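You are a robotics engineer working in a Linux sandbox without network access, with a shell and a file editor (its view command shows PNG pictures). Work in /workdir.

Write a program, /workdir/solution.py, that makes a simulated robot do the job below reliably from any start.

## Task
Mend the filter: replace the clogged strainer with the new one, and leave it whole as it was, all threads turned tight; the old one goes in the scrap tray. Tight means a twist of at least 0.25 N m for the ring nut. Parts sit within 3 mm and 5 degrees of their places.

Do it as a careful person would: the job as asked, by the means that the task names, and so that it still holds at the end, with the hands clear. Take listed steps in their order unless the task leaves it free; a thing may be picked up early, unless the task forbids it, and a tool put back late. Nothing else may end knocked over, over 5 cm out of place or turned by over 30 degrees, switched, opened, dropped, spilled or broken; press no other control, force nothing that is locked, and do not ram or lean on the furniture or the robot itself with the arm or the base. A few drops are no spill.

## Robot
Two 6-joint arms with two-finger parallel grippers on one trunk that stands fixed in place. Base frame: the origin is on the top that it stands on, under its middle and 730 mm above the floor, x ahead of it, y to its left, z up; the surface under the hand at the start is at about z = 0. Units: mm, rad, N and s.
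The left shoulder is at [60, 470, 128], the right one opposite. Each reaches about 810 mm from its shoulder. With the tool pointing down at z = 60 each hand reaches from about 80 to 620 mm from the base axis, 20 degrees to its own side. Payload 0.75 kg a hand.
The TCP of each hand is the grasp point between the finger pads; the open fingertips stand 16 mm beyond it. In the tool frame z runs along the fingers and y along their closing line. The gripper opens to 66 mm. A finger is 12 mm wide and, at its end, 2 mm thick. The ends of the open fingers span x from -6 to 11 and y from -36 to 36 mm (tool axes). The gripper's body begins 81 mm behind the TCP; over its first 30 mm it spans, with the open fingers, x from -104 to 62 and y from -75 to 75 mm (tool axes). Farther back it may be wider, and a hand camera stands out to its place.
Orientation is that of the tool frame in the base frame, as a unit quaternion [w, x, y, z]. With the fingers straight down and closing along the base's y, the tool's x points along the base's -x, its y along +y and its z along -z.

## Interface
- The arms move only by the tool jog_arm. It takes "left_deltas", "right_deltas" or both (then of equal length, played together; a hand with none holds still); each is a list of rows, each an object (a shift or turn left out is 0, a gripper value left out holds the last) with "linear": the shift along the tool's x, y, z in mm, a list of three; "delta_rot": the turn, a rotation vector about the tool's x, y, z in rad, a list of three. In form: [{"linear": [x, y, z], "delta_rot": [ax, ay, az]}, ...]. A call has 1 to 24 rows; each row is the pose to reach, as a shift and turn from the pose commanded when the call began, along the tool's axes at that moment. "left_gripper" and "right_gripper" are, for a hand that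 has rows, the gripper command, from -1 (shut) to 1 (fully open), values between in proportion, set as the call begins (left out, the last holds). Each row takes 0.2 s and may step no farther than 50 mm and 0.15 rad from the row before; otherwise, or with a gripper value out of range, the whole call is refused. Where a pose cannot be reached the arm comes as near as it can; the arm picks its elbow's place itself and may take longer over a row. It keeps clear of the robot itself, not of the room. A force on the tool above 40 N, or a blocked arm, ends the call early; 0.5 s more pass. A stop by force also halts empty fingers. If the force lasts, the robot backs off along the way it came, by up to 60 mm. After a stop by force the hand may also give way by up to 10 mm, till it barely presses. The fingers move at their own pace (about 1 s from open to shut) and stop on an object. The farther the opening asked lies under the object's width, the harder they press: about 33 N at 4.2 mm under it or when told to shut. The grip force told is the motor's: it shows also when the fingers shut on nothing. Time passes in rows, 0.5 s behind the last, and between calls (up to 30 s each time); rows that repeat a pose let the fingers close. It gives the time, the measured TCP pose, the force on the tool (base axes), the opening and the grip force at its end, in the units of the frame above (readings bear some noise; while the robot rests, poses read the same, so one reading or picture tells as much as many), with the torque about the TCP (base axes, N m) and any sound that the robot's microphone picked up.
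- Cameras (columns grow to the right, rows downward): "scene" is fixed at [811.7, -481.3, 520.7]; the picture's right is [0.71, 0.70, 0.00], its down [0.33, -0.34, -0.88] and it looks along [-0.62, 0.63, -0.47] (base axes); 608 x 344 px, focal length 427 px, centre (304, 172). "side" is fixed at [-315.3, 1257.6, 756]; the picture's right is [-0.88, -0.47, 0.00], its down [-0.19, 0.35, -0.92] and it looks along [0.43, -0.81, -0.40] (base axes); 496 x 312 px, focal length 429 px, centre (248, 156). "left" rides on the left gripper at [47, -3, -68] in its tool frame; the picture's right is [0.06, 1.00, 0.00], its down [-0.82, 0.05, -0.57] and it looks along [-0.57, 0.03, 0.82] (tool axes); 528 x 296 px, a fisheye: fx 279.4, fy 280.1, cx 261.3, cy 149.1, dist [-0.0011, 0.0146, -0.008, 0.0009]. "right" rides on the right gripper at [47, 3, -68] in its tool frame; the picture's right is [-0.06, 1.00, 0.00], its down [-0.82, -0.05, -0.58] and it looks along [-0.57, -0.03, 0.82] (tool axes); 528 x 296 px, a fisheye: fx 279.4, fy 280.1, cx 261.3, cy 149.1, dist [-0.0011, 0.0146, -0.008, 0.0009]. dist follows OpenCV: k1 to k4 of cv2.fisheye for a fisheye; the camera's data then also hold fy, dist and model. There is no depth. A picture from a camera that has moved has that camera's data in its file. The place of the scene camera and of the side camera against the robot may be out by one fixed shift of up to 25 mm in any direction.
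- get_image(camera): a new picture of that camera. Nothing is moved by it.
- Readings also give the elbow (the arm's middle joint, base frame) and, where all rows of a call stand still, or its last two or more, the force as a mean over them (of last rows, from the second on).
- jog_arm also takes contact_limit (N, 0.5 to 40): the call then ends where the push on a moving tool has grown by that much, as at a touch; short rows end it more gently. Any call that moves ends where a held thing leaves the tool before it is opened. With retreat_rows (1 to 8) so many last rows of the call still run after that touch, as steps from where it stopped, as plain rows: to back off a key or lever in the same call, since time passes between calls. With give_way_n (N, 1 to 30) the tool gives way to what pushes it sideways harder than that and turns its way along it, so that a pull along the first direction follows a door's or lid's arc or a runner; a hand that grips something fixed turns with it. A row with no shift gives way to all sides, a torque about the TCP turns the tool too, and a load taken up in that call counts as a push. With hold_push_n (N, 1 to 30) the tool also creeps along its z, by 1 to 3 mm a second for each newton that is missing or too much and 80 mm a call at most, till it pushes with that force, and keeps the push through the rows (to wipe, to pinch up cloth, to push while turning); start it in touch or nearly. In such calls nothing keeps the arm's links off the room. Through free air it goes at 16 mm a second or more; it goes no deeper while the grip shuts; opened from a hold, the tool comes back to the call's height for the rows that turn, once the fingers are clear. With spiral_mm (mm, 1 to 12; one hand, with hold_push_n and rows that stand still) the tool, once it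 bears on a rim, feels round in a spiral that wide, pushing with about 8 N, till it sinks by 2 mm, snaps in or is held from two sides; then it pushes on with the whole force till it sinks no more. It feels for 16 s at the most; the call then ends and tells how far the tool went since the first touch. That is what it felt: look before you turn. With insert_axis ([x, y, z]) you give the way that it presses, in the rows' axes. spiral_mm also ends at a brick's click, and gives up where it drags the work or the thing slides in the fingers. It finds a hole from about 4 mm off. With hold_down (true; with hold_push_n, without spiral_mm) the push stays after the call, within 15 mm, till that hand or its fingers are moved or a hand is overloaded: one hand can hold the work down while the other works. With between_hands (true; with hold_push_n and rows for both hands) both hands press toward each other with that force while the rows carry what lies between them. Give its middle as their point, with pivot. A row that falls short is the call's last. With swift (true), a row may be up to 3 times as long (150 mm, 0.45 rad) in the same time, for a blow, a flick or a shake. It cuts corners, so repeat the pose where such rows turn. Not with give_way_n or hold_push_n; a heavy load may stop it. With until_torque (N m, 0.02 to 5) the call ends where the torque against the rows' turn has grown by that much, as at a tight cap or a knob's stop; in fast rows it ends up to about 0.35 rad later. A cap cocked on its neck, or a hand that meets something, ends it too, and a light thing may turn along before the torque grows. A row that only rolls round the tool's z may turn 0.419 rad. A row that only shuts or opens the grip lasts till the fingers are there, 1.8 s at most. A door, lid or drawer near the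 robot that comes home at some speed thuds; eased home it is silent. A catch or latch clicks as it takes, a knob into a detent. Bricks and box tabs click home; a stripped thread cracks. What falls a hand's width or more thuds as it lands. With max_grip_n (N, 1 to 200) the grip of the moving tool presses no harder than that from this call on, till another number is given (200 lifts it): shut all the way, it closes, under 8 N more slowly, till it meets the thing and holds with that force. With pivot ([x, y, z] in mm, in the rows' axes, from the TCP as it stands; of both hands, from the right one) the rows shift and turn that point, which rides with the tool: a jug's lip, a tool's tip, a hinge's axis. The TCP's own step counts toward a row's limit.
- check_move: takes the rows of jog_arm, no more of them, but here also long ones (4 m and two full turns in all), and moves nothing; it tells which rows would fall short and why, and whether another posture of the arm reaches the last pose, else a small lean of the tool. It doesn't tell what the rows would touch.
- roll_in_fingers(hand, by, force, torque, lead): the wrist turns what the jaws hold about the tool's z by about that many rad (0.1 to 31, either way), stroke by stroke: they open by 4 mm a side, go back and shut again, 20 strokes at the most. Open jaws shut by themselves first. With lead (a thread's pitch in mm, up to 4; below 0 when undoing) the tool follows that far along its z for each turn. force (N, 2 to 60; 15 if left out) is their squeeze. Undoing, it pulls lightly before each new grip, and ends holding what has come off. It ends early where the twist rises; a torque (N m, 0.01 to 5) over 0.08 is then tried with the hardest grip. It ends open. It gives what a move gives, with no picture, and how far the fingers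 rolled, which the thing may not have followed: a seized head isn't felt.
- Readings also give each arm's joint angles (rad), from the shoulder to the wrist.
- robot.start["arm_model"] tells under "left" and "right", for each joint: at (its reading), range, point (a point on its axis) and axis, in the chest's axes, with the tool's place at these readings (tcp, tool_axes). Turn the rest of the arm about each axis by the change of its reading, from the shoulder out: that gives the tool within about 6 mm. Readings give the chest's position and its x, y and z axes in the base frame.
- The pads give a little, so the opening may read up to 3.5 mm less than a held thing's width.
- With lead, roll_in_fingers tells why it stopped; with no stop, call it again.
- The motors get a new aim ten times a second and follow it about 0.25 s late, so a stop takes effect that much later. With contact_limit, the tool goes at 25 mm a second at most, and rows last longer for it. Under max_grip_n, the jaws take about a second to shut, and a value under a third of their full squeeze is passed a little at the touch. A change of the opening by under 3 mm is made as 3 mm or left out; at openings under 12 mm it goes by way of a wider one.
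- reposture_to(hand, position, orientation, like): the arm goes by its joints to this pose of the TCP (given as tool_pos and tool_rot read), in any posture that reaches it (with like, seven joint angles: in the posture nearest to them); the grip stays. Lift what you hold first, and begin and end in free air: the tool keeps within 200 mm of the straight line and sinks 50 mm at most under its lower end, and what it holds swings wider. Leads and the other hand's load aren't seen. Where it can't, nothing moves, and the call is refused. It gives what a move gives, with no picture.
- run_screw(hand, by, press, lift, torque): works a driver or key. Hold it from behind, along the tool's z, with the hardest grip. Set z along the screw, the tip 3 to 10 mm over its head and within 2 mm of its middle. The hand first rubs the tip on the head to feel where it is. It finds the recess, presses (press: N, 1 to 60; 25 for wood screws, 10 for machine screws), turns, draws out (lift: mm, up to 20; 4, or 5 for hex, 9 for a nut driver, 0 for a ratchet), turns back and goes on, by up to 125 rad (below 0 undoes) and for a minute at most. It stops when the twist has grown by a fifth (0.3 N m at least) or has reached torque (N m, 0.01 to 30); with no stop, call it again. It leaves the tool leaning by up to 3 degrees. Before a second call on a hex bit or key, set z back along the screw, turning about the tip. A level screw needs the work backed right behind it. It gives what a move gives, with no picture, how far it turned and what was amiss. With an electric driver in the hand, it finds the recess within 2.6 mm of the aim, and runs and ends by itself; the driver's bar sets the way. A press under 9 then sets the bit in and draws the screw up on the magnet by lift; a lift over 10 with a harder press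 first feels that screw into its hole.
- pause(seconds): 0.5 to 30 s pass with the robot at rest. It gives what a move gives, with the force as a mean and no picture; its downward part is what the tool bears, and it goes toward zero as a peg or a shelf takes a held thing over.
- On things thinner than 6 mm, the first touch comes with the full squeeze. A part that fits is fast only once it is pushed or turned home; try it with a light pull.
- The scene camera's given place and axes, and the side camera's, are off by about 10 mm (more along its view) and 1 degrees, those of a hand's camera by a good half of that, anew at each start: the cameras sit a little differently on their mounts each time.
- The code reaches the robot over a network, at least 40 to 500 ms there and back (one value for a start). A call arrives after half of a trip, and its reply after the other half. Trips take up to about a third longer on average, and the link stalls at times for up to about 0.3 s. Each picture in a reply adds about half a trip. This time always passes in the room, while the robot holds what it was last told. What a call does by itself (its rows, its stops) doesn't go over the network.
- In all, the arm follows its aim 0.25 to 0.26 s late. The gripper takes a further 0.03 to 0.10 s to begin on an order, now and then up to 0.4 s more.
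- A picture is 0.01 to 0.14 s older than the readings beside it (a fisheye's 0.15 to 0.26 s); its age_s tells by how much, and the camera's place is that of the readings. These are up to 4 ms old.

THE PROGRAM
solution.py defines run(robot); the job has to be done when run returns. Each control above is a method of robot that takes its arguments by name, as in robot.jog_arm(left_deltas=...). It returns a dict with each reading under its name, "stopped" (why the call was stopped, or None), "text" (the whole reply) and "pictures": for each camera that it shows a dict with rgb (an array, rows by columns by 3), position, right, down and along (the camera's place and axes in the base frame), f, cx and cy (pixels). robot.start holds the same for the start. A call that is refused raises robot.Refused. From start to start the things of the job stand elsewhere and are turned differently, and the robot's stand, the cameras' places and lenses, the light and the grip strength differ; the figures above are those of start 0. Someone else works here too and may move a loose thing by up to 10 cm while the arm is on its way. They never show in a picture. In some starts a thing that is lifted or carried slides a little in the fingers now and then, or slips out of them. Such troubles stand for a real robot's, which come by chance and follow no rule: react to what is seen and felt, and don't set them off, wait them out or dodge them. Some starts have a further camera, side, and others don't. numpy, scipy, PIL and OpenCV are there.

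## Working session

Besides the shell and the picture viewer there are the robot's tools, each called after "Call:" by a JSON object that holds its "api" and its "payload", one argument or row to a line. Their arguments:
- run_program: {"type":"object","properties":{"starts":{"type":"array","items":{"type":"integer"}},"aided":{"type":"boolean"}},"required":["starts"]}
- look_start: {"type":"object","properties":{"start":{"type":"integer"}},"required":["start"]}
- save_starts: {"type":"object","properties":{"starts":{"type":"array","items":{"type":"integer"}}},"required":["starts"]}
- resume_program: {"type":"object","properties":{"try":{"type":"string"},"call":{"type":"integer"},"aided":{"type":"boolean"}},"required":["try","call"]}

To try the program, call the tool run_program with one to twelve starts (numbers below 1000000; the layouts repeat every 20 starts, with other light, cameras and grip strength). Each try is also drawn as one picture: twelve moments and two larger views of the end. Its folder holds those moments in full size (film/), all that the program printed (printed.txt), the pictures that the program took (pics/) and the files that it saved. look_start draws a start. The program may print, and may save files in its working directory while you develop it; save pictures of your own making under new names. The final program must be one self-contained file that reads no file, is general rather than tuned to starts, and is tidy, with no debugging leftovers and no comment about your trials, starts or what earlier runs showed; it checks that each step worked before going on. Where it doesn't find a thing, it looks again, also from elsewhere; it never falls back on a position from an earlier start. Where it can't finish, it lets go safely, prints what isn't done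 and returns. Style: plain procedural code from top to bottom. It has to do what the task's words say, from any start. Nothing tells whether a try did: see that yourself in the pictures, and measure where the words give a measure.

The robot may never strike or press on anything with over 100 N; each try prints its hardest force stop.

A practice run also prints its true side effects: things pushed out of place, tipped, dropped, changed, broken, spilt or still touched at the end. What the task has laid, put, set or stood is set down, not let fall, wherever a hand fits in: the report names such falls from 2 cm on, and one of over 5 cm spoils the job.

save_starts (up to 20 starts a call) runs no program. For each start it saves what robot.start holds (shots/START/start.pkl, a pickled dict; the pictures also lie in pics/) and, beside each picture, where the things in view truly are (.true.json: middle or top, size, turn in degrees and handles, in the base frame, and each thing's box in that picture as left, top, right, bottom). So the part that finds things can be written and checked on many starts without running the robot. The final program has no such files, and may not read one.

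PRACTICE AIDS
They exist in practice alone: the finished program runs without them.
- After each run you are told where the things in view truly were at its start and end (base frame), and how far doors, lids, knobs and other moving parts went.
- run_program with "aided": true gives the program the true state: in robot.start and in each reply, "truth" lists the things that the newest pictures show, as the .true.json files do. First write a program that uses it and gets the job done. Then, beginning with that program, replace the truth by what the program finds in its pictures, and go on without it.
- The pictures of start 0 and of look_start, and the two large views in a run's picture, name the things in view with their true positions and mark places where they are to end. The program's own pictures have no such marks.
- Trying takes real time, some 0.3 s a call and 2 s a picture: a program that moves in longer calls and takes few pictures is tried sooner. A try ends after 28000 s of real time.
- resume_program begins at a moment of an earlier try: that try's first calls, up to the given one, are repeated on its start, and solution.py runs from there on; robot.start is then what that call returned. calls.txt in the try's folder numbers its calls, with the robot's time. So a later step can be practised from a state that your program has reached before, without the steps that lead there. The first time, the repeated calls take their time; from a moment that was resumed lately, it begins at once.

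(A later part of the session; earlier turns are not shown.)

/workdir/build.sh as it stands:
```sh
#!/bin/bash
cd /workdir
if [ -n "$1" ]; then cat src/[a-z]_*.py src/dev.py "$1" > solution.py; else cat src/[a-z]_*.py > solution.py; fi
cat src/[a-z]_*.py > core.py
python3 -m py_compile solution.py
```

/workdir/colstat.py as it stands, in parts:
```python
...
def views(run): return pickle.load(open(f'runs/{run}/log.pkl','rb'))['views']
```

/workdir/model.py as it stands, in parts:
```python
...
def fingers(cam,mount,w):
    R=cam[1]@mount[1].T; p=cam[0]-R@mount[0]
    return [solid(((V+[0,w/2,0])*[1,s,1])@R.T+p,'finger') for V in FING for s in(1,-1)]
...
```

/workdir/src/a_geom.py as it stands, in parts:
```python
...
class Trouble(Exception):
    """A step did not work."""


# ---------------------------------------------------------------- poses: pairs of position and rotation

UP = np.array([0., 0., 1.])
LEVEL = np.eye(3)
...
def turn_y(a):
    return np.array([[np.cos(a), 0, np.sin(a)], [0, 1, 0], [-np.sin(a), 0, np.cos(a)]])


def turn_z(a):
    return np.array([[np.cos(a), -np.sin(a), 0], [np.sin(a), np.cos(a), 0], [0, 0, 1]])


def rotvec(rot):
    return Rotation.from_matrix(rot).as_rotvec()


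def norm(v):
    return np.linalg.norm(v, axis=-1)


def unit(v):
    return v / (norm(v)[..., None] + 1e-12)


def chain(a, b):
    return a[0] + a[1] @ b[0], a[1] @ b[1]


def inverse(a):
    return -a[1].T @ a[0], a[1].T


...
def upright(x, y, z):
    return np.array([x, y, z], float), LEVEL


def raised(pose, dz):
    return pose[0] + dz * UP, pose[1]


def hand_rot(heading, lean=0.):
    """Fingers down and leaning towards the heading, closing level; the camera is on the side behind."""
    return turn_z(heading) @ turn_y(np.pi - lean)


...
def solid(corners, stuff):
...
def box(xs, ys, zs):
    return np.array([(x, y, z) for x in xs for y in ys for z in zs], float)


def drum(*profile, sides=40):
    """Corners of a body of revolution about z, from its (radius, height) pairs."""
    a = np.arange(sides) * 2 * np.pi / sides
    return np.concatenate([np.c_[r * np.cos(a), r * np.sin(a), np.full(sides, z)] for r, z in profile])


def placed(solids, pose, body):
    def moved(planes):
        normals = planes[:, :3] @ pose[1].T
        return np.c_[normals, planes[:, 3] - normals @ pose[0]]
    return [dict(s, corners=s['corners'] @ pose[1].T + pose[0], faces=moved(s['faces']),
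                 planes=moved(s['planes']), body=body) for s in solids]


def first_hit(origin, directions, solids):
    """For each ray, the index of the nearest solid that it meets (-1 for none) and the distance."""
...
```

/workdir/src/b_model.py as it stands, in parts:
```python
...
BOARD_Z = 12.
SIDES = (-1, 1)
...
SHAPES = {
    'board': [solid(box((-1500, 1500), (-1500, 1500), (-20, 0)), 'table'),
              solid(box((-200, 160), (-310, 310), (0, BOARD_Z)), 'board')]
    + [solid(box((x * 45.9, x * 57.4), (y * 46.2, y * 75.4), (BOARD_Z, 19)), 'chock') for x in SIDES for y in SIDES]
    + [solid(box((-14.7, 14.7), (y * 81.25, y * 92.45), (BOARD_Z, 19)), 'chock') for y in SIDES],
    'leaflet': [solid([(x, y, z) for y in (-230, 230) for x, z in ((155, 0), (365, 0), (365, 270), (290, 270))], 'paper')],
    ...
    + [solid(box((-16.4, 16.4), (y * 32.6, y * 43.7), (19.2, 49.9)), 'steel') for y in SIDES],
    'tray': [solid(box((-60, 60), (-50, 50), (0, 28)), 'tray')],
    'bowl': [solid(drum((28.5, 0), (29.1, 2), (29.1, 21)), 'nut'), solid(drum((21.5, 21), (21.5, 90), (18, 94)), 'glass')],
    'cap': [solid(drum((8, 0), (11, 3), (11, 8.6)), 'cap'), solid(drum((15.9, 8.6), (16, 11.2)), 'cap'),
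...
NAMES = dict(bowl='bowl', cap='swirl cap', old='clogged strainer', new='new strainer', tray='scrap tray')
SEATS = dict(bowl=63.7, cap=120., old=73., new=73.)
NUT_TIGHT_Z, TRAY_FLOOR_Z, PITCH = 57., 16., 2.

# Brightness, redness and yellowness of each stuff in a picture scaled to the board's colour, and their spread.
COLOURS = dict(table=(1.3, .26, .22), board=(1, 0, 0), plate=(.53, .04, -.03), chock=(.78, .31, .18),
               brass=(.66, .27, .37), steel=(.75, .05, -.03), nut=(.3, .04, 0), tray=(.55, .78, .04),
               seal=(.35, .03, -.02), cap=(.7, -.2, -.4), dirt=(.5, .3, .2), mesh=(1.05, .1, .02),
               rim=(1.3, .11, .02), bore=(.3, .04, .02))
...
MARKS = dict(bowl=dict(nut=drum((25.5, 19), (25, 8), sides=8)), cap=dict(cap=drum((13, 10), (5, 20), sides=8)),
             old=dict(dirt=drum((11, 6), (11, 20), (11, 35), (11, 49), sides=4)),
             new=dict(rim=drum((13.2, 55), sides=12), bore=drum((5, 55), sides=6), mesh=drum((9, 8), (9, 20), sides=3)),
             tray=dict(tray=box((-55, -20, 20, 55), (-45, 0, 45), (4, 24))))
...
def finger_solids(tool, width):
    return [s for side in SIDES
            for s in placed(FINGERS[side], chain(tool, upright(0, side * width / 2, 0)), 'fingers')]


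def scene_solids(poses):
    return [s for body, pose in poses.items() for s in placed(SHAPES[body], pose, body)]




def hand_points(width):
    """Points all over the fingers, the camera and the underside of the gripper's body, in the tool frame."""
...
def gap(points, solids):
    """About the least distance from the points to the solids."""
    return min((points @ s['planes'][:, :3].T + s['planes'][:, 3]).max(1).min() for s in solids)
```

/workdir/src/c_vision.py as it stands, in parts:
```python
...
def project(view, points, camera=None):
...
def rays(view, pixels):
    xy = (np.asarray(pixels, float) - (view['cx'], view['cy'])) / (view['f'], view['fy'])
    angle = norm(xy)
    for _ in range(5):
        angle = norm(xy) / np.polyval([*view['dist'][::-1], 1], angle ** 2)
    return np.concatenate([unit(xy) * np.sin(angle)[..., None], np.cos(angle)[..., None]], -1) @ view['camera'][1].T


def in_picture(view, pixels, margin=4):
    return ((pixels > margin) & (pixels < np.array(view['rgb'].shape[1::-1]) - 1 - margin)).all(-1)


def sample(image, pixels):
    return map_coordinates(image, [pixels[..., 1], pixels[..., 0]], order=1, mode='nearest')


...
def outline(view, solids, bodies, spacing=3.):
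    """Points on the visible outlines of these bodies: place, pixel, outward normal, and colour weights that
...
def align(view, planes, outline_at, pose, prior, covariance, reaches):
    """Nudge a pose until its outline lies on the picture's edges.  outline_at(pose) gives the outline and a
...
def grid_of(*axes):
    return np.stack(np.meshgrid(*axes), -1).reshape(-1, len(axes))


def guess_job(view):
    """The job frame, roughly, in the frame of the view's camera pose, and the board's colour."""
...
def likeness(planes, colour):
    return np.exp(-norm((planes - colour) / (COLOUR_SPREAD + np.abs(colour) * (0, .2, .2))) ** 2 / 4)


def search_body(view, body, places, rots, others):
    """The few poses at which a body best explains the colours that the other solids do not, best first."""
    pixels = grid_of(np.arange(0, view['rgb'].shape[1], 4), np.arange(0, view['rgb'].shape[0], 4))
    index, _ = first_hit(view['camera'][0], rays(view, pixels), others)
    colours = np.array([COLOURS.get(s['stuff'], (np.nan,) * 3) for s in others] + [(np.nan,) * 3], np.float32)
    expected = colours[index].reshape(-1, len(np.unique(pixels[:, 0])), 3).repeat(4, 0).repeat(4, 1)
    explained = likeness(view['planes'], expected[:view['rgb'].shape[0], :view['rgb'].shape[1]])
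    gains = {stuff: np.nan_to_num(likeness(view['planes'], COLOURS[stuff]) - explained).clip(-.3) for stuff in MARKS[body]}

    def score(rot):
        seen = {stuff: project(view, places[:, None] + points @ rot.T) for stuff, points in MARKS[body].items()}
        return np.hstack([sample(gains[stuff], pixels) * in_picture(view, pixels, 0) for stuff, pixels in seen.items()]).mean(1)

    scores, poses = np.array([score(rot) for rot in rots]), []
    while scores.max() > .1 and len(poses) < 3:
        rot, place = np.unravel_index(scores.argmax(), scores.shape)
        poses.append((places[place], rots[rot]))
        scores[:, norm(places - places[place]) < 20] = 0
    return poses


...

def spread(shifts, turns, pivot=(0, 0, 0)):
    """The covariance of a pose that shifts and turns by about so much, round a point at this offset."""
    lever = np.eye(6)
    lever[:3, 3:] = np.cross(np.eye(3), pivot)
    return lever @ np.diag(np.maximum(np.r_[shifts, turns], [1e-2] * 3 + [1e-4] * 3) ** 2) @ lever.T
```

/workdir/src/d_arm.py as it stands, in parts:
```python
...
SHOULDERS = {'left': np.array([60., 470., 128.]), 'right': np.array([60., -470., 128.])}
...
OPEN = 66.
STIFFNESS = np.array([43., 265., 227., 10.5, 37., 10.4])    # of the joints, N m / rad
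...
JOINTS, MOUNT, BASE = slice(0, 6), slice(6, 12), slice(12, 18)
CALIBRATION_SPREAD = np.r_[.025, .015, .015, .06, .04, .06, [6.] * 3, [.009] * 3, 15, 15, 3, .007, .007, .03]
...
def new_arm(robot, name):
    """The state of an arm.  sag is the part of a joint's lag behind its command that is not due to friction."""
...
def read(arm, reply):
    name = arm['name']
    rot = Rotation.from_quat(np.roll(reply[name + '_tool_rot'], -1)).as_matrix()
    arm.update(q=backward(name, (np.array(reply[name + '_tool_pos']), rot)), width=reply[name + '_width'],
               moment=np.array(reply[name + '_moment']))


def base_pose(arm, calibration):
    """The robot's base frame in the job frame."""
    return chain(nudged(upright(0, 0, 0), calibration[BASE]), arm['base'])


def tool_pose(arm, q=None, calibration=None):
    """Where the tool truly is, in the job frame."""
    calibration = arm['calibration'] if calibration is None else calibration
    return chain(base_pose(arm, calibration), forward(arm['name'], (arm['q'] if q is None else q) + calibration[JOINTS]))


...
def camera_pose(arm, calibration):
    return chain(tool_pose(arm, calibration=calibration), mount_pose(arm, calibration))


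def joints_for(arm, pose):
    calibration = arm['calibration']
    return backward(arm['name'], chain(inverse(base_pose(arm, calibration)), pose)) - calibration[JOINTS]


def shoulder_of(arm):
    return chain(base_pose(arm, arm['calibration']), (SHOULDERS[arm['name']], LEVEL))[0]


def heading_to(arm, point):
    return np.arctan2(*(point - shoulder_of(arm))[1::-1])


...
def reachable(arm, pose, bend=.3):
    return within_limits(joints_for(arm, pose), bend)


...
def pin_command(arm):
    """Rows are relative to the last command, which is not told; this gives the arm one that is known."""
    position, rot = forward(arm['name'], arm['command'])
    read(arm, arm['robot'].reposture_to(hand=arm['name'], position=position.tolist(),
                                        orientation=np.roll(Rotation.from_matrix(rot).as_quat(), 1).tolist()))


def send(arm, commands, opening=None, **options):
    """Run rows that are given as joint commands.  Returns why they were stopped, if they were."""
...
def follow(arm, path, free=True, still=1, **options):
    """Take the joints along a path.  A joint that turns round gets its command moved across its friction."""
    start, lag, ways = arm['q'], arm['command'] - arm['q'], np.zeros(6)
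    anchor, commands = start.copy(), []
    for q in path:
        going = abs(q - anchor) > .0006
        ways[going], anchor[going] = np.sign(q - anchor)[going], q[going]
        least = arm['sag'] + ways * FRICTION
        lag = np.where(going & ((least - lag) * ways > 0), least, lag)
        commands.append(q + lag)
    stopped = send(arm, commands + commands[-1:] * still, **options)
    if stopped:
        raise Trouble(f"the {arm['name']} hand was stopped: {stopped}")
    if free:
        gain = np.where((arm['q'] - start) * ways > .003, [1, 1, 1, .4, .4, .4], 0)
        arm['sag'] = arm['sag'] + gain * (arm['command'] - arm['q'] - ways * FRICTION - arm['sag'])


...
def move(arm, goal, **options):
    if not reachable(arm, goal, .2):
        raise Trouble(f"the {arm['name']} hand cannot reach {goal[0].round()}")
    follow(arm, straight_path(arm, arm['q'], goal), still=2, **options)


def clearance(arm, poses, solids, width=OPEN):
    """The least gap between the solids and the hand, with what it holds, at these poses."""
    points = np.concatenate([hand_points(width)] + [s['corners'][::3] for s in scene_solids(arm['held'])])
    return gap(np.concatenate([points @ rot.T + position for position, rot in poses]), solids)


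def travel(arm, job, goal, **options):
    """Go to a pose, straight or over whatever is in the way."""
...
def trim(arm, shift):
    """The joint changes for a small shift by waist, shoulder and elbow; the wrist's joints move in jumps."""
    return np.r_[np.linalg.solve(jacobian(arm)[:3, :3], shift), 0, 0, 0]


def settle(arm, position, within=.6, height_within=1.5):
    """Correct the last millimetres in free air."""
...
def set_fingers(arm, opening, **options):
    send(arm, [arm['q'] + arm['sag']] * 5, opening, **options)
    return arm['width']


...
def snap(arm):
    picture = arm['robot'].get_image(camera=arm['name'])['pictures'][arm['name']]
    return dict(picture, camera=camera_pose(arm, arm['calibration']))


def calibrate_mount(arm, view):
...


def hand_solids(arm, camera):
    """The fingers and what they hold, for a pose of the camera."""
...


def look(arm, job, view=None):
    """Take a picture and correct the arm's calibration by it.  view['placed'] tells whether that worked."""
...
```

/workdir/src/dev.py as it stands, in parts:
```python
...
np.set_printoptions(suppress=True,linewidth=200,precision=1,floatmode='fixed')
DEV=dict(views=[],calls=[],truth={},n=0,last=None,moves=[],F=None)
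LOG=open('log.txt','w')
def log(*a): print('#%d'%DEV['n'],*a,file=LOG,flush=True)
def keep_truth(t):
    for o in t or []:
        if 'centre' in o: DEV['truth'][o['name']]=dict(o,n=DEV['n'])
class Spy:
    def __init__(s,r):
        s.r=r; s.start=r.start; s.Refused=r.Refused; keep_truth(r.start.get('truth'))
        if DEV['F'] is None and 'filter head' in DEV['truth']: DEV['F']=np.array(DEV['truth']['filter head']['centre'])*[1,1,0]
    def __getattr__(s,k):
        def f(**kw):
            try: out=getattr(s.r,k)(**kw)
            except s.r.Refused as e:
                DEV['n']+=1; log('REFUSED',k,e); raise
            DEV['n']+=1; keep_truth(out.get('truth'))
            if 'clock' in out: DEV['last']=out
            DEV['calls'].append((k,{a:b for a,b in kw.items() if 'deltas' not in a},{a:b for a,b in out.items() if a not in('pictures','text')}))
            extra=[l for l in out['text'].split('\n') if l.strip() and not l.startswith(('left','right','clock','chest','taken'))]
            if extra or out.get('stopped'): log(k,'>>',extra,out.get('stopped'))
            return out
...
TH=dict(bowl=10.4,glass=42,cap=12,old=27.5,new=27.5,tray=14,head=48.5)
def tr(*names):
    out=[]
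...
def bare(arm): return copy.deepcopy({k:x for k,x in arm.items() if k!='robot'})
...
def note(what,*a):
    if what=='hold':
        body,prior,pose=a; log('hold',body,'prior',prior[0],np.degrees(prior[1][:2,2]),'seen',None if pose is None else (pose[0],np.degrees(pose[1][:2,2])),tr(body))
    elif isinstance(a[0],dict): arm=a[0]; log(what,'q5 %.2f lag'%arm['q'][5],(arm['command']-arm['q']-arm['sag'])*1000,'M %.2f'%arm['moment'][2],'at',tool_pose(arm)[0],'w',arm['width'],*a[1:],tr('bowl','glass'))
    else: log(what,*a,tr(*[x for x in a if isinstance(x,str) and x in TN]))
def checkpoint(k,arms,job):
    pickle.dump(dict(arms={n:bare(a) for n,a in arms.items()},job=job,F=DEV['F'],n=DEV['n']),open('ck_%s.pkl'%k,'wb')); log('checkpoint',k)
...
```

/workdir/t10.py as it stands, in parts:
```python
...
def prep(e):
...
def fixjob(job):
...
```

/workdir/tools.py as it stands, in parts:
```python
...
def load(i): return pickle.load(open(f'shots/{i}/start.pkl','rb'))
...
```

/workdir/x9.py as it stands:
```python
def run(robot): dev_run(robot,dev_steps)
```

```bash
cd /workdir && cp -r src src_v1 && python3 - <<'E'
p='src/b_model.py'; s=open(p).read()
s=s.replace("""    'tray': [solid(box((-60, 60), (-50, 50), (0, 28)), 'tray')],
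""","""    'tray': [solid(box((-60, 60), (-50, 50), (0, 4)), 'tray')]
    + [solid(box((side * 56, side * 60), (-50, 50), (4, 28)), 'tray') for side in SIDES]
    + [solid(box((-56, 56), (side * 46, side * 50), (4, 28)), 'tray') for side in SIDES],
""")
s=s.replace("NUT_TIGHT_Z, TRAY_FLOOR_Z, PITCH = 57., 16., 2.\n","""NUT_TIGHT_Z, PITCH = 57., 2.
# The tilts at which each thing can come to rest, with the height of its foot's middle over the floor then.
RESTS = dict(bowl=((0, 0), (1.66, 29.5)), cap=((0, 0), (.82, 5.8), (2.15, 19.5), (np.pi, 23.8)),
             old=((0, 0), (np.pi / 2, 15)), new=((0, 0), (np.pi / 2, 15)), tray=((0, 0),))
""")
s=s.replace("mesh=drum((9, 8), (9, 20), sides=3)","mesh=drum((9, 8), (9, 20), (9, 32), sides=4)")
s=s.replace("for s in placed(SHAPES[body], pose, body)]\n\n\n\n\n","for s in placed(SHAPES[body], pose, body)]\n\n\n")
s=s.rstrip()+'''


def on_floor(places, solids):
    """The points at these x and y on the table, or on the board, plate or tray that covers it there."""
    points = np.c_[places[:, :2], np.zeros(len(places))]
    for s in solids:
        top = s['corners'][:, 2].max()
        over = ((points * (1, 1, 0) + (top - 1) * UP) @ s['planes'][:, :3].T + s['planes'][:, 3]).max(1) < 0
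        points[over & (points[:, 2] < top) & (top < 20), 2] = top
    return points


'''
open(p,'w').write(s)

p='src/c_vision.py'; s=open(p).read()
a=s.index("def search_body"); b=s.index("def spread(")
s=s[:a]+'''def search_body(view, body, others):
    """For each way in which a body can rest, the few poses that best explain the colours that others do not."""
    rows, columns = view['rgb'].shape[:2]
    pixels = grid_of(np.arange(0, columns, 4), np.arange(0, rows, 4))
    index, _ = first_hit(view['camera'][0], rays(view, pixels), others)
    colours = np.array([COLOURS.get(s['stuff'], (np.nan,) * 3) for s in others] + [(np.nan,) * 3], np.float32)
    expected = colours[index].reshape(-1, len(np.unique(pixels[:, 0])), 3).repeat(4, 0).repeat(4, 1)[:rows, :columns]
    explained = likeness(view['planes'], expected)
    gains = {stuff: np.nan_to_num(likeness(view['planes'], COLOURS[stuff]) - explained).clip(-.3) for stuff in MARKS[body]}
    places = on_floor(grid_of(np.arange(-300, 170, 4.), np.arange(-400, 400, 4.)), others)
    places = places[(norm(places - view['camera'][0]) < 450) & in_picture(view, project(view, places), -20)]

    def score(height, rot):
        seen = {stuff: project(view, places[:, None] + height * UP + points @ rot.T) for stuff, points in MARKS[body].items()}
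        return np.hstack([sample(gains[stuff], pixels) * in_picture(view, pixels, 0) for stuff, pixels in seen.items()]).mean(1)

    poses = []
    for tilt, height in RESTS[body]:
        headings = np.arange(0, 2 * np.pi, np.pi / 12) if body == 'tray' or 0 < tilt < 3 else [0]
        rots = [turn_z(heading) @ turn_y(tilt) for heading in headings]
        scores = np.array([score(height, rot) for rot in rots])
        for _ in range(4):
            if scores.max(initial=0) > .1:
                rot, place = np.unravel_index(scores.argmax(), scores.shape)
                poses.append((places[place] + height * UP, rots[rot]))
                scores[np.ix_([norm(rotvec(r @ rots[rot].T)) < .9 for r in rots], norm(places - places[place]) < 20)] = 0
    return poses


def match_body(view, body, guesses, doubt, others):
    """The pose near one of the guesses at which a body's outline fits a picture best, or None if none fits.
    doubt(guess) is the covariance of a guess."""
    def outline_at(pose):
        points, _, normals, weights = outline(view, others + placed(SHAPES[body], pose, body), (body,), 2.)
        local = (points - pose[0]) @ pose[1]
        return lambda other: project(view, local @ other[1].T + other[0]), normals, weights

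    best, most = None, 0
    for guess in guesses:
        reach = np.clip(6 * view['f'] / norm(guess[0] - view['camera'][0]), 6, 14)
        pose, _, count, share = align(view, view['planes'], outline_at, guess, guess, doubt(guess), (reach, 6, 4, 3, 2.5))
        if count >= 16 and share > .6 and count * share ** 2 > most:
            best, most = pose, count * share ** 2
    return best


'''+s[b:]
open(p,'w').write(s)

p='src/a_geom.py'; s=open(p).read()
s=s.replace('''    """A step did not work."""
''','''    """A step did not work."""


class Dropped(Trouble):
    """A held part has left the fingers."""
''')
s=s.replace('''def hand_rot(''','''def backed(pose, distance):
    """A tool pose drawn back along its fingers."""
    return pose[0] - distance * pose[1][:, 2], pose[1]


def hand_rot(''')
open(p,'w').write(s)

p='src/d_arm.py'; s=open(p).read()
s=s.replace('''    stopped = send(arm, commands + commands[-1:] * still, **options)
    if stopped:
''','''    width = arm['width']
    stopped = send(arm, commands + commands[-1:] * still, **options)
    if arm['held'] and (arm['width'] < min(width - 6, 8) or 'left the tool' in (stopped or '')):
        raise Dropped(f"a part has left the {arm['name']} hand")
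    if stopped:
''')
open(p,'w').write(s)
E
cat > src/e_find.py <<'E'
# ---------------------------------------------------------------- finding the things

EYE, SIGHT = np.array([47., 0, -68]), np.array([-.375, 0, .927])  # the camera's clear line of sight, tool frame
LOOKOUTS = [(0, 160), (0, -160), (-90, 0), (90, 40), (-130, 220), (-130, -220), (80, 250), (80, -250), (-220, 0)]


def without(job, body):
    return {name: pose for name, pose in job.items() if name != body}


def on_filter(pose):
    return norm(pose[0][:2]) < 15 and pose[0][2] > 45


def standing(pose):
    return pose[1][2, 2] > .93


def by_distance(arms, point):
    return sorted(arms.values(), key=lambda arm: norm(shoulder_of(arm)[:2] - point[:2]))


def gaze_pose(arm, point, distance, lean=.26, swing=0.):
    rot = hand_rot(heading_to(arm, point) + swing, lean)
    return point - rot @ (EYE + distance * SIGHT), rot


def gaze(arm, job, point, distance):
    """Point the camera at a place from about this far; False if the arm cannot."""
    solids = scene_solids(job)
    for farther, lean in grid_of([0, 50, 100], [.15, .3, .45, .6]):
        pose = gaze_pose(arm, point, distance + farther, lean)
        if reachable(arm, pose, .4) and clearance(arm, [pose], solids) > 25:
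            travel(arm, job, pose, **({} if arm['held'] else dict(opening=OPEN)))
            return True
    return False


def rest(arm, job):
    point = chain(base_pose(arm, arm['calibration']), upright(*SHOULDERS[arm['name']] * (4, .8, 2)))[0]
    if norm(tool_pose(arm)[0] - point) > 40:
        travel(arm, job, (point, hand_rot(heading_to(arm, point))))


def bring_in(arms, arm, job):
    """Make room for this arm."""
    for other in arms.values():
        if other is not arm:
            rest(other, job)


def find_filter(arm, job):
    """Place the robot's base in the job frame, from one arm's first picture of the filter."""
    for aim in ((330, 0, 50), (280, 80, 50), (350, -90, 50), (400, 80, 50)):
        arm['base'] = upright(0, 0, 0)
        move(arm, gaze_pose(arm, np.array(aim, float), 370), opening=OPEN)
        view = snap(arm)
        calibrate_mount(arm, view)
        frame, arm['white'] = guess_job(view)
        arm['base'] = inverse(frame)
        arm['covariance'][BASE, BASE] = np.diag(CALIBRATION_SPREAD[BASE] * (4, 4, 1, 1, 1, 3)) ** 2
        view['camera'] = camera_pose(arm, arm['calibration'])
        if look(arm, job, view)['placed']:
            return
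    raise Trouble('the filter was not found')


def calibrate(arm, job):
    """Look at the filter from several sides, with the fingers at two openings, until two pictures have fitted."""
    fitted = 0
    for distance, swing, opening in ((330, 0, OPEN), (250, .4, 36), (290, -.4, OPEN), (330, .2, 46), (260, 0, OPEN)):
        travel(arm, job, gaze_pose(arm, 50 * UP, distance, .3, swing), opening=opening)
        view = snap(arm)
        fitted += calibrate_mount(arm, view) & look(arm, job, view)['placed']
        if fitted == 2:
            return
    raise Trouble(f"the {arm['name']} hand's pictures do not fit the filter")


def doubt_about(pose):
    """On the filter a part may sit high or askew; elsewhere it may be shifted and turned."""
    return spread((1, 1, 4), (.03, .03, 0)) if on_filter(pose) else spread((5, 5, 1.5), (0, 0, .15))


def spot(arm, job, body, view, anywhere=False):
    """Find a thing in a picture, near its noted pose or anywhere, and note the pose at which it is."""
    others = scene_solids(without(job, body)) + hand_solids(arm, view['camera'])
    guesses = [job[body]] if body in job else []
    if anywhere:
        guesses += search_body(view, body, others)
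        guesses += [upright(0, 0, SEATS[body] + high) for high in (0, 7, 14) if body in SEATS]
    pose = match_body(view, body, guesses, doubt_about, others)
    if pose is not None:
        job[body] = pose
    return pose is not None


def find(arms, job, body, near):
    """Look for a thing place by place, beginning near a point, and make sure of it by a closer look."""
    places = [near[:2]] + sorted(LOOKOUTS, key=lambda place: norm(place - near[:2]))
    for choice in (0, -1):
        for place in places:
            arm = next((arm for arm in arms.values() if arm['held']), by_distance(arms, place)[choice])
            bring_in(arms, arm, job)
            if (gaze(arm, job, np.r_[place, 40.], 300) and spot(arm, job, body, look(arm, job), True)
                    and gaze(arm, job, job[body][0] + 20 * job[body][1][:, 2], 220)
                    and spot(arm, job, body, look(arm, job), True)):
                return
    raise Trouble(f'the {NAMES[body]} was not found')


def survey(arms, job):
    left, right = arms['left'], arms['right']
    for arm in arms.values():
        pin_command(arm)
    rest(right, dict(board=upright(0, 0, 0)))
    find_filter(left, job)
    right['base'] = base_pose(left, left['calibration'])
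    calibrate(left, job)
    rest(left, job)
    calibrate(right, job)
    find(arms, job, 'tray', np.array([0, -160]))
    find(arms, job, 'new', np.array([0, 160]))


E
cat > src/f_carry.py <<'E'
# ---------------------------------------------------------------- taking and setting down

PINCH = np.array([2., 0, 10])   # the point between the pads that goes on a part's axis
# For each part: the height of that point on it, its width there, and how far it must rise to come clear.
GRIPS = dict(bowl=(39, 43, 97), cap=(21, 16, 28), old=(38, 30, 40), new=(38, 30, 40))
LEANS = np.radians([10, 15, 20, 25, 30, 35, 0, -15, -30, 50, -45, 55, 45, -50, 60])
SWINGS = [0] + [side * swing for swing in (.3, .6, .9, 1.3, 1.8, 2.3, 2.7) for side in (1, -1)]


def opening_for(body):
    return min(GRIPS[body][1] + 24, OPEN)


def hanging(body, pose):
    """The pose of a part that is held but not yet lifted: the ring nut sinks onto the bowl's flange."""
    sunk = 0 if body != 'bowl' else SEATS['bowl'] - NUT_TIGHT_Z if on_filter(pose) else 10 if standing(pose) else 3
    return chain(pose, upright(0, 0, -sunk))


def hold_at(body, lean):
    """The pose in the tool frame of a part that is gripped at this lean to its axis."""
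    rot = hand_rot(0, lean).T
    return PINCH - rot[:, 2] * GRIPS[body][0], rot


def centred(hold):
    """The nearest hold that two pads allow."""
    return hold[0] * (1, 0, 1), turn_y(np.arctan2(hold[1][0, 2], hold[1][2, 2]))


def spins(arm, pose):
    """A round part's pose, turned about its own axis in the ways that keep the fingers closing level."""
    foot, axis = pose[0], pose[1][:, 2]
    if standing(pose):
        return [(foot, turn_z(heading_to(arm, foot) + swing)) for swing in SWINGS]
    rot = turn_z(np.arctan2(axis[1], axis[0])) @ turn_y(np.arccos(axis[2]))
    return [(foot, rot), (foot, rot @ turn_z(np.pi))]


def viewpoint(pose, lift):
    """A pose above and behind this one."""
    return backed(pose, lift + 15)[0] + 25 * unit(pose[1][:, 0] * (1, 1, 0)), pose[1]


def roomy_spin(arm, job, body, hold, pose):
    """The first spin of a part's pose at which the arm can come, hold it, and go; None if there is none."""
    lift = GRIPS[body][2]
    floors = scene_solids(dict(board=job['board']))
    solids = scene_solids({name: other for name, other in without(job, body).items()
                           if name != 'board' and not (on_filter(pose) and on_filter(other))})
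    for room in (15, 6, 2):
        for spin in spins(arm, pose):
            grasp = chain(spin, inverse(hold))
            poses = [grasp, raised(grasp, lift), backed(grasp, lift), viewpoint(grasp, lift)]
            if (all(reachable(arm, p, .4) for p in poses) and clearance(dict(arm, held={}), poses, floors) > 3
                    and clearance(dict(arm, held={}), poses, solids, opening_for(body)) > room):
                return spin
    return None


def room_around(job, body, foot):
    return gap(foot[None] + 5 * UP, scene_solids(without(without(job, body), 'board')))


def places_for(arms, job, body, aim):
    """The poses, best first, at which a part may be stood on the filter, in the tray or on the board."""
    if aim == 'filter':
        return [upright(0, 0, SEATS[body])]
    if aim == 'tray':
        return [upright(*job['tray'][0][:2], BOARD_Z + 4)]
    shoulder = shoulder_of(by_distance(arms, np.zeros(2))[0])
    feet = grid_of(np.arange(-140, 101, 40.), np.arange(-240, 241, 40.), [BOARD_Z])
    rooms = np.array([room_around(job, body, foot) for foot in feet])
    worth = np.minimum(rooms, 80) - .05 * norm(feet) - .04 * norm(feet - shoulder)
    return [(feet[k], LEVEL) for k in np.argsort(-worth) if rooms[k] > 45]


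def arrived(job, body, aim):
    foot, rot = job[body]
    if aim == 'filter':
        return norm(foot - SEATS[body] * UP) < 3 and rot[2, 2] > .997
    if aim == 'tray':
        return (abs(chain(inverse(job['tray']), (foot + 27 * rot[:, 2], rot))[0] - 27 * UP) < (50, 40, 12)).all()
    return standing(job[body]) and room_around(job, body, foot) > 30


def choose_grip(arms, job, body, aim):
    """The arm and the hold with the least lean that can take a part to its aim; None if there are none."""
    places = places_for(arms, job, body, aim)
    ends = job[body][0], places[0][0]
    for lean in LEANS[:None if aim == 'board' else 6]:
        hold = hold_at(body, lean)
        for arm in sorted(arms.values(), key=lambda a: max(norm((shoulder_of(a) - end)[:2]) for end in ends)):
            if roomy_spin(arm, job, body, hold, job[body]) and any(roomy_spin(arm, job, body, hold, p) for p in places):
                return arm, hold
    return None


def creep(arm, line, distance, push):
    """Move up or down the plumb line of a pose in short steps, to this distance above the pose, or until the
    command leads the hand by push mm (by less at the pose itself).  Returns the height reached above the pose."""
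    height, lead = tool_pose(arm)[0][2] - line[0][2], 0.
    way = np.sign(distance - height)
    while way * (distance - height) > 1 and lead < (4.4 if way < 0 and height < 2.5 else push):
        step = 3. if height < 22 or lead else 6.
        follow(arm, [joints_for(arm, raised(line, height + way * step))], free=False, still=0)
        before, height = height, tool_pose(arm)[0][2] - line[0][2]
        lead = lead + step - way * (height - before) if way * (height - before) < step / 2 else 0.
    return height


def release(arm, opening):
    """Take the push off, then open the fingers."""
    send(arm, [arm['q'] + arm['sag']])
    arm['held'] = {}
    set_fingers(arm, opening)


def check_hold(arm, job, body):
    """Look how a part lies in the fingers: it can slide along the pads and swing about their closing line."""
    view = look(arm, job)
    tool = tool_pose(arm)
    axes = np.kron(np.eye(2), tool[1])
    doubt = axes @ spread((3, .4, 3), (.005, .05, .005), PINCH - arm['held'][body][0]) @ axes.T
    guesses = [raised(chain(tool, arm['held'][body]), -slid) for slid in (0, 5, 11, 18)]
    pose = match_body(view, body, guesses, lambda _: doubt, scene_solids(job) + finger_solids(tool, arm['width']))
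    note('hold', body, guesses[0], pose)
    if pose is not None:
        arm['held'][body] = centred(chain(inverse(tool), pose))
    return view


def approach(arm, job, body, hold):
    """Bring the open fingers round a part, looking at it on the way.  False if it is not where it was."""
    lift, first = GRIPS[body][2], job[body]
    for stop in (viewpoint, backed):
        spin = roomy_spin(arm, job, body, hold, job[body])
        if spin is None:
            return False
        travel(arm, job, stop(chain(spin, inverse(hold)), lift), opening=opening_for(body))
        if not (spot(arm, job, body, look(arm, job)) or on_filter(first) and stop is viewpoint):
            return False
    spin = max(spins(arm, job[body]), key=lambda other: np.trace(other[1] @ spin[1].T))
    grasp, before = chain(spin, inverse(hold)), job[body][0]
    move(arm, backed(grasp, 6))
    settle(arm, grasp[0])
    spot(arm, job, body, look(arm, job))
    settle(arm, grasp[0] + job[body][0] - before, 1.)
    return True


def pick(arm, job, body, hold):
    """Grip a part and lift it clear.  False if it is not where it was, or the fingers missed it."""
    _, width, lift = GRIPS[body]
    if not approach(arm, job, body, hold):
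        return False
    if abs(set_fingers(arm, 0) - width + 1.4) > 3.5:
        release(arm, opening_for(body))
        move(arm, backed(tool_pose(arm), lift))
        return False
    pose, line = job.pop(body), tool_pose(arm)
    arm['held'] = {body: centred(chain(inverse(line), hanging(body, pose)))}
    clear = lift - 8 if on_filter(pose) else 12
    if creep(arm, line, clear, 30) < clear - 2:
        creep(arm, line, 0, 5)
        release(arm, opening_for(body))
        job[body] = pose
        raise Trouble(f'the {NAMES[body]} does not come off')
    move(arm, raised(line, lift))
    check_hold(arm, job, body)
    slid = hanging(body, pose)[0][2] - chain(line, arm['held'][body])[0][2]
    if slid > 3:
        move(arm, raised(line, lift + slid))
    return True


def lower(arm, job, body, spin):
    """Bring the held part down to a pose and let go, if it bears there.  If it meets something, lift it again."""
    lift = GRIPS[body][2]
    goal = chain(hanging(body, spin), inverse(arm['held'][body]))
    clear, within = (lift - 8, .6) if on_filter(spin) else (12, 3.)
    move(arm, raised(goal, clear + 4))
    settle(arm, goal[0] + (goal[1] - tool_pose(arm)[1]) @ arm['held'][body][0] + clear * UP, within, 3.)
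    height = creep(arm, goal, -10, 10)
    note('put', body, height)
    if height > (3 if on_filter(spin) else 8):
        creep(arm, goal, clear, 30)
        return False
    release(arm, opening_for(body))
    job[body] = spin
    move(arm, backed(goal, lift))
    move(arm, viewpoint(goal, lift))
    return True


def put(arms, arm, job, body, aim):
    """Stand the held part at its aim or, if that fails three times, on the board."""
    for aim in (aim, aim, aim, 'board', 'board'):
        places = places_for(arms, job, body, aim)
        spin = next(filter(None, (roomy_spin(arm, job, body, arm['held'][body], hanging(body, p)) for p in places)), None)
        if spin is None:
            continue
        travel(arm, job, raised(chain(spin, inverse(arm['held'][body])), GRIPS[body][2]))
        view = check_hold(arm, job, body)
        if aim == 'tray' and not spot(arm, job, 'tray', view):
            find(arms, job, 'tray', job['tray'][0])
        elif lower(arm, job, body, (spin[0] - hanging(body, places[0])[0] + places[0][0], spin[1])):
            return
    raise Trouble(f'the {NAMES[body]} could not be set down')


def recover(arms, arm, job, body):
    """After a part has slipped out, find it again, and also what it may have hit."""
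    below = on_floor(chain(tool_pose(arm), arm['held'].pop(body))[0][None], scene_solids(job))[0]
    if reachable(arm, raised(tool_pose(arm), 40)):
        move(arm, raised(tool_pose(arm), 40))
    find(arms, job, body, below)
    for other in stack(job)[:1] + [name for name in GRIPS if not on_filter(job[name])]:
        if other != body and norm((job[other][0] - below)[:2]) < 80:
            find(arms, job, other, job[other][0])


def carry(arms, job, body, aim):
    """One try at taking a part to its aim.  Afterwards the job's poses tell where it is seen to be."""
    choice = choose_grip(arms, job, body, aim)
    if choice is None:
        aim, choice = 'board', choose_grip(arms, job, body, 'board')
    if choice is None:
        raise Trouble(f'no arm can take the {NAMES[body]} where it lies')
    arm, hold = choice
    bring_in(arms, arm, job)
    try:
        if pick(arm, job, body, hold):
            put(arms, arm, job, body, aim)
            if spot(arm, job, body, look(arm, job)):
                return
        find(arms, job, body, job[body][0])
    except Dropped:
        recover(arms, arm, job, body)


def stack(job):
    """The parts on the filter, from the top down."""
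    return [body for body in GRIPS if on_filter(job[body])]


def next_carry(job):
    """The part to take next and its aim, or None if all are where they belong."""
    for body, aim in (('old', 'tray'), ('new', 'filter'), ('cap', 'filter'), ('bowl', 'filter')):
        if not arrived(job, body, aim):
            above = [other for other in stack(job) if SEATS[other] > SEATS[body] or other == 'bowl' != body]
            if above and (aim == 'filter' or on_filter(job[body])):
                return above[0], 'board'
            return body, aim if standing(job[body]) else 'board'
    return None


def exchange(arms, job):
    """Take off bowl and cap, scrap the clogged strainer, and fit the new one, the cap and the bowl."""
    for _ in range(24):
        if next_carry(job) is None:
            return
        carry(arms, job, *next_carry(job))
    raise Trouble('the parts do not get where they belong')


E
cat > src/g_nut.py <<'E'
# ---------------------------------------------------------------- the ring nut

STROKE = 2.6        # the wrist rolls between minus and plus this
NUT_GRIP = 26.5     # the tool's height over the nut's lower edge; any lower, the hand would rub on the bowl
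TIGHT = .6          # N m at the wrist's motor, of which its own friction takes about .1


def beside_nut(arm):
    """The tool pose behind the bowl from which the nut is seen."""
    rot = hand_rot(heading_to(arm, np.zeros(3)))
    return 122 * UP + 70 * rot[:, 0], rot


def nut_height(arms, arm, job):
    if not spot(arm, job, 'bowl', look(arm, job)):
        find(arms, job, 'bowl', np.zeros(2))
    if not on_filter(job['bowl']):
        raise Trouble('the ring nut is not on the filter')
    return job['bowl'][0][2]


def straddle(arms, arm, job):
    """Bring the open fingers round the bowl from behind, and down to the nut."""
    bring_in(arms, arm, job)
    travel(arm, job, beside_nut(arm), opening=OPEN)
    look(arm, job)
    rot, height = beside_nut(arm)[1], job['bowl'][0][2] + NUT_GRIP
    move(arm, (118 * UP, rot))
    settle(arm, 118 * UP, 1.5, 4.)
    look(arm, job)
    move(arm, ((height + 12) * UP, rot))
    settle(arm, (height + 12) * UP, .8, 4.)
    creep(arm, (height * UP, rot), 0, 10)


def roll(arm, to, rate, sink=0., **options):
    """Roll the wrist to an angle while the hand sinks by so much.  Returns why it was stopped, if it was."""
    change = trim(arm, -sink * UP)
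    change[5] = to - arm['command'][5]
    rows = int(np.ceil(abs(change[5]) / rate))
    return send(arm, [arm['command'] + change * k / rows for k in range(1, rows + 1)], **options)


def grip_nut(arm, angle, nut_z):
    roll(arm, angle, .4)
    settle(arm, (nut_z + NUT_GRIP) * UP, 1., 1.8)
    if abs(set_fingers(arm, 0) - 56) > 3:
        raise Trouble('the fingers are not on the ring nut')


def leave_nut(arm):
    release(arm, OPEN)
    roll(arm, 0, .4)
    move(arm, (120 * UP, beside_nut(arm)[1]))
    move(arm, beside_nut(arm))


def twist(arm):
    """The torque with which the wrist turns the nut."""
    return STIFFNESS[5] * (arm['command'][5] - arm['q'][5])


def unscrew(arms, job):
    """Turn the nut back by a turn more than its height asks for, until it is seen on top of its thread."""
    arm = by_distance(arms, np.zeros(2))[0]
    rise = PITCH * STROKE / np.pi
    for _ in range(3):
        straddle(arms, arm, job)
        start = min(job['bowl'][0][2], SEATS['bowl'])
        for stroke, nut_z in enumerate(np.arange(start, SEATS['bowl'] + PITCH / 2, rise)):
            if stroke:
                release(arm, OPEN)
            grip_nut(arm, STROKE, min(nut_z, SEATS['bowl']))
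            roll(arm, -STROKE, .3)
            note('unscrewed', arm)
        leave_nut(arm)
        job['bowl'] = upright(0, 0, SEATS['bowl'])
        if nut_height(arms, arm, job) > SEATS['bowl'] - 1.5:
            return
    raise Trouble('the ring nut does not come loose')


def screw_on(arm):
    """Turn the nut down, in ever shorter steps as it nears its seat.  True once the twist is high enough."""
    turned = 0.
    while True:
        grip_nut(arm, -STROKE, max(SEATS['bowl'] - PITCH * turned / 2 / np.pi, NUT_TIGHT_Z))
        roll(arm, arm['command'][5] + .01, .3, 1.5)
        while arm['command'][5] < STROKE:
            step = .04 if twist(arm) > .25 else .13 if turned > 13 else .87
            guard = dict(until_torque=.4) if step > .2 else {}
            stopped = roll(arm, arm['command'][5] + step, .2, PITCH * step / 2 / np.pi * (turned < 20), **guard)
            turned += step
            note('in %.2f' % turned, arm)
            if stopped or twist(arm) > TIGHT or turned > 40:
                return twist(arm) > TIGHT
        release(arm, OPEN)


def tighten(arms, job):
    """Screw the nut on until it is both tight and seen on its seat; if it jams on the way, begin again."""
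    arm = by_distance(arms, np.zeros(2))[0]
    for _ in range(3):
        straddle(arms, arm, job)
        tight = screw_on(arm)
        leave_nut(arm)
        job['bowl'] = upright(0, 0, NUT_TIGHT_Z + 2)
        if nut_height(arms, arm, job) < NUT_TIGHT_Z + 2 and tight:
            return
        unscrew(arms, job)
    raise Trouble('the ring nut does not draw tight')


E
cat > src/h_run.py <<'E'
# ---------------------------------------------------------------- the job

STEPS = [('find the parts', survey), ('unscrew the ring nut', unscrew),
         ('put the clogged strainer in the scrap tray and refit the filter with the new one', exchange),
         ('tighten the ring nut', tighten)]


def new_job():
    """The poses of the things in the job frame; those of the tray and the new strainer are added when found."""
    return dict(board=upright(0, 0, 0), head=upright(0, 0, 0), leaflet=upright(0, 0, 0), bowl=upright(0, 0, NUT_TIGHT_Z),
                cap=upright(0, 0, SEATS['cap']), old=upright(0, 0, SEATS['old']))


def withdraw(arms, arm, job):
    """Set down what a hand still holds, open it and take it clear."""
    for body in list(arm['held']):
        try:
            put(arms, arm, job, body, 'board')
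        except Trouble:
            if arm['width'] > 8:
                creep(arm, raised(tool_pose(arm), -250), 0, 6)
            release(arm, OPEN)
    if arm['width'] < OPEN - 3:
        release(arm, OPEN)
    rest(arm, job)


def run(robot):
    arms, job, steps = {name: new_arm(robot, name) for name in SHOULDERS}, new_job(), list(STEPS)
    try:
        while steps:
            steps[0][1](arms, job)
            steps.pop(0)
    except (Trouble, robot.Refused) as trouble:
        print(f'Stopped: {trouble}.  Not done:', '; '.join(what for what, _ in steps))
    for arm in arms.values():
        try:
            withdraw(arms, arm, job)
        except (Trouble, robot.Refused) as trouble:
            print(f"The {arm['name']} hand is not clear: {trouble}")
E
rm src/e_job.py; ./build.sh
```

```text
(no output)
```

```bash
cd /workdir && python3 - <<'E'
p='src/f_carry.py'; s=open(p).read()
def rep(a,b,n=1):
    global s
    assert s.count(a)>=1,a
    s=s.replace(a,b)
rep("GRIPS = dict(bowl=(39, 43, 97)","GRIPS = dict(bowl=(47, 43, 97)")
rep('''def centred(hold):''','''def grasp_pose(body, pose, hold):
    """The tool pose at which a part so held rests at this pose."""
    return chain(hanging(body, pose), inverse(hold))


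def centred(hold):''')
rep("            grasp = chain(spin, inverse(hold))\n","            grasp = grasp_pose(body, spin, hold)\n")
rep("stop(chain(spin, inverse(hold)), lift)","stop(grasp_pose(body, spin, hold), lift)")
rep("grasp, before = chain(spin, inverse(hold)), job","grasp, before = grasp_pose(body, spin, hold), job")
rep("goal = chain(hanging(body, spin), inverse(arm['held'][body]))","goal = grasp_pose(body, spin, arm['held'][body])")
rep("arm['held'][body], hanging(body, p)) for p in places)","arm['held'][body], p) for p in places)")
rep("raised(chain(spin, inverse(arm['held'][body])), GRIPS[body][2])","raised(grasp_pose(body, spin, arm['held'][body]), GRIPS[body][2])")
rep("lower(arm, job, body, (spin[0] - hanging(body, places[0])[0] + places[0][0], spin[1]))","lower(arm, job, body, spin)")
rep('''    if aim == 'tray':
        return (abs(chain(inverse(job['tray']), (foot + 27 * rot[:, 2], rot))[0] - 27 * UP) < (50, 40, 12)).all()
    return standing(job[body]) and room_around(job, body, foot) > 30
''','''    return (abs(chain(inverse(job['tray']), (foot + 27 * rot[:, 2], rot))[0] - 25 * UP) < (48, 38, 12)).all()
''')
rep('''def room_around(job, body, foot):
    return gap(foot[None] + 5 * UP, scene_solids(without(without(job, body), 'board')))


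''','')
rep('''    rooms = np.array([room_around(job, body, foot) for foot in feet])
''','''    solids = scene_solids(without(without(job, body), 'board'))
    rooms = np.array([gap(foot[None] + 5 * UP, solids) for foot in feet])
''')
rep('''            above = [other for other in stack(job) if SEATS[other] > SEATS[body] or other == 'bowl' != body]
''','''            above = [other for other in stack(job) if list(GRIPS).index(other) < list(GRIPS).index(body)]
''')
rep("# For each part: the height","# For each part, from the filter's top down: the height")
rep("of that point on it, its width there, and how far it must rise to come clear.","of that point on it, its width there, and how far it\n# must rise to come clear.")
open(p,'w').write(s)
p='src/d_arm.py'; s=open(p).read()
rep("    width = arm['width']\n    stopped","    stopped")
rep("arm['width'] < min(width - 6, 8)","arm['width'] < 8")
open(p,'w').write(s)

p='src/dev.py'; s=open(p).read()
a=s.index("def checkpoint(")
s=s[:a]+'''def ev(*a): DEV['ev'].append('#%d '%DEV['n']+' '.join(map(str,a))); log('EVENT',*a)
def checkpoint(k,arms,job):
    pickle.dump(dict(arms={n:bare(a) for n,a in arms.items()},job=job,F=DEV['F'],n=DEV['n'],step=k),open('ck_%d.pkl'%DEV['n'],'wb')); log('checkpoint',k)
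def restore(robot,run,n):
    st=pickle.load(open('/workdir/runs/%s/ck_%d.pkl'%(run,n),'rb')); DEV['F']=st['F']; DEV['n']=st['n']
    for a in st['arms'].values(): a['robot']=robot
    DEV['arms']=st['arms']
    return st['arms'],st['job'],st['step']
_carry,_recover,_lower,_find,_pick,_screw_on,_nut_height=carry,recover,lower,find,pick,screw_on,nut_height
def carry(arms,job,body,aim):
    checkpoint(2,arms,job); log('CARRY',body,aim); DEV['carries']+=1; return _carry(arms,job,body,aim)
def recover(arms,arm,job,body):
    ev('DROP',body,'from',chain(tool_pose(arm),arm['held'][body])[0].round()); 
    try: _recover(arms,arm,job,body)
    finally: ev('->',tr(body))
def lower(arm,job,body,spin):
    r=_lower(arm,job,body,spin)
    if not r: ev('blocked',body)
    return r
def pick(arm,job,body,hold):
    log('pick',arm['name'],body,'lean %.0f'%np.degrees(np.arctan2(-hold[1][0,2],-hold[1][2,2]))); r=_pick(arm,job,body,hold)
    if not r: ev('nopick',body)
    return r
def find(arms,job,body,near):
    log('find',body,near); n=len(DEV['views']); _find(arms,job,body,near)
    if DEV['step']: ev('found',body,len(DEV['views'])-n)
def screw_on(arm):
    r=_screw_on(arm); ev('tight',r,'%.2f M%.2f'%(twist(arm),arm['moment'][2]),DEV['turned']); return r
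def nut_height(*a):
    r=_nut_height(*a); log('nut_height',r,tr('bowl')); return r
def wrap(k,step):
    def f(arms,job):
        DEV['arms']=arms; DEV['step']=k; checkpoint(k,arms,job); log('STEP',k)
        try: step(arms,job)
        except Exception: log(traceback.format_exc()); raise
    return f
STEPS[:]=[(w,wrap(k,f)) for k,(w,f) in enumerate(STEPS)]
real_run=run
def go_on(robot,arms,job,step):
    for _,f in STEPS[step:]: f(arms,job)
    for arm in arms.values(): withdraw(arms,arm,job)
def dev_run(robot,body):
    try: body(Spy(robot))
    except Exception as e: log(traceback.format_exc()); print('FAILED',repr(e),[f.name for f in traceback.extract_tb(e.__traceback__)][3:])
    print(DEV['carries'],'carries;','; '.join(DEV['ev']))
    pickle.dump(dict(views=DEV['views'],calls=DEV['calls'],moves=DEV['moves']),open('log.pkl','wb'))
'''
rep("moves=[],F=None)","moves=[],F=None,ev=[],carries=0,arms={},step=0,turned=0)")
rep('''        if 'centre' in o: DEV['truth'][o['name']]=dict(o,n=DEV['n'])
''','''        if 'centre' in o:
            was=DEV['truth'].get(o['name']); body=next((k for k,v in TN.items() if v==o['name']),o['name'])
            if was and body!='glass' and norm(np.subtract(was['centre'],o['centre']))>12 and was['centre'][2]<60 and o['centre'][2]<60 and not was.get('held') and not any(body in a['held'] for a in DEV['arms'].values()):
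                ev('MOVED',body,np.array(was['centre'][:2])-DEV['F'][:2],np.array(o['centre'][:2])-DEV['F'][:2],'since',was['n'])
            DEV['truth'][o['name']]=dict(o,n=DEV['n'],held=any(body in a['held'] for a in DEV['arms'].values()))
''')
rep("'chest','taken'))]","'chest','taken','head'))]")
rep('''body,prior,pose=a; log(''','''body,prior,pose=a
        if pose is None or norm(pose[0]-prior[0])>2.5: ev('slid',body,None if pose is None else pose[0]-prior[0])
        log(''')
rep("    elif isinstance(a[0],dict): arm=a[0]; log(","    elif isinstance(a[0],dict): arm=a[0]; DEV['turned']=what; log(")
open(p,'w').write(s)
E
echo "def run(robot): dev_run(robot,real_run)" > x9.py; ./build.sh x9.py; cat > t18.py <<'E'
from t11 import *
import sys,time
np.set_printoptions(suppress=True,precision=1,floatmode='fixed',sign=' ')
TN=dict(bowl='ring nut',cap='swirl cap',old='clogged strainer',new='strainer',tray='scrap tray'); TH=dict(bowl=10.4,cap=12,old=27.5,new=27.5,tray=14)
def check(e,body,anywhere=True):
    v=prep(e); job=fixjob(e['job'])
    if anywhere: job.pop(body,None)
    o=e['truth'].get(TN[body]); T=np.array(o['centre'])-e['F']; t=time.time()
    ok=spot(e['arm'],job,body,v,anywhere); inview=in_picture(v,project(v,T)) and first_hit(v['camera'][0],unit(T-v['camera'][0])[None],scene_solids(without(job,body))+hand_solids(e['arm'],v['camera']))[1][0]>norm(T-v['camera'][0])-10
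    err=norm(job[body][0]+job[body][1][:,2]*TH[body]-T) if ok else None
    return ok,bool(inview),err,(np.degrees(np.arccos(job[body][1][2,2])) if ok else None),norm(T-v['camera'][0]),time.time()-t
if __name__=='__main__':
  import collections
  for n in map(int,sys.argv[1:]):
    L=views(f'015_start{n}'); C=collections.Counter()
    for k,e in enumerate(L):
        if k<1 or not e['view']['placed']: continue
        if 'old' in e['arm']['held']: print(n,k,'tray local',check(e,'tray',False)[:3])
        if e['arm']['held'] or norm(tool_pose(e['arm'])[0][2])<150: continue
        for body in ('new','cap','bowl','old','tray'):
            if body!='new' and k%3 and k>6: continue
            if body in('old','cap') and on_filter(e['job'][body]) and on_filter(e['job']['bowl']) or body=='old' and on_filter(e['job']['old']) and on_filter(e['job']['cap']): continue
            if body=='new' and 'new' in e['job'] and on_filter(e['job']['new']) and on_filter(e['job']['cap']): continue
            ok,inview,err,tilt,d,t=check(e,body)
            kind='good' if ok and err<5 and tilt<10 else 'WRONG' if ok else 'miss' if inview else 'none'
            C[body,kind]+=1
            if kind in('WRONG','miss'): print(n,k,body,kind,inview,'' if err is None else '%.0f mm tilt %.0f'%(err,tilt),'d %.0f t %.1f'%(d,t))
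    print(n,dict(C))
E
export OMP_NUM_THREADS=1; (python3 t18.py 41 51 > o1.txt 2>&1 & python3 t18.py 43 54 > o2.txt 2>&1; wait); cat o1.txt o2.txt
```

```text
Traceback (most recent call last):
  File "/workdir/t18.py", line 19, in <module>
    if e['arm']['held'] or norm(tool_pose(e['arm'])[0][2])<150: continue
                           ~~~~^^^^^^^^^^^^^^^^^^^^^^^^^^^
  File "/workdir/core.py", line 45, in norm
    return np.linalg.norm(v, axis=-1)
           ~~~~~~~~~~~~~~^^^^^^^^^^^^
numpy.exceptions.AxisError: axis -1 is out of bounds for array of dimension 0
Traceback (most recent call last):
  File "/workdir/t18.py", line 19, in <module>
    if e['arm']['held'] or norm(tool_pose(e['arm'])[0][2])<150: continue
                           ~~~~^^^^^^^^^^^^^^^^^^^^^^^^^^^
  File "/workdir/core.py", line 45, in norm
    return np.linalg.norm(v, axis=-1)
           ~~~~~~~~~~~~~~^^^^^^^^^^^^
numpy.exceptions.AxisError: axis -1 is out of bounds for array of dimension 0
```

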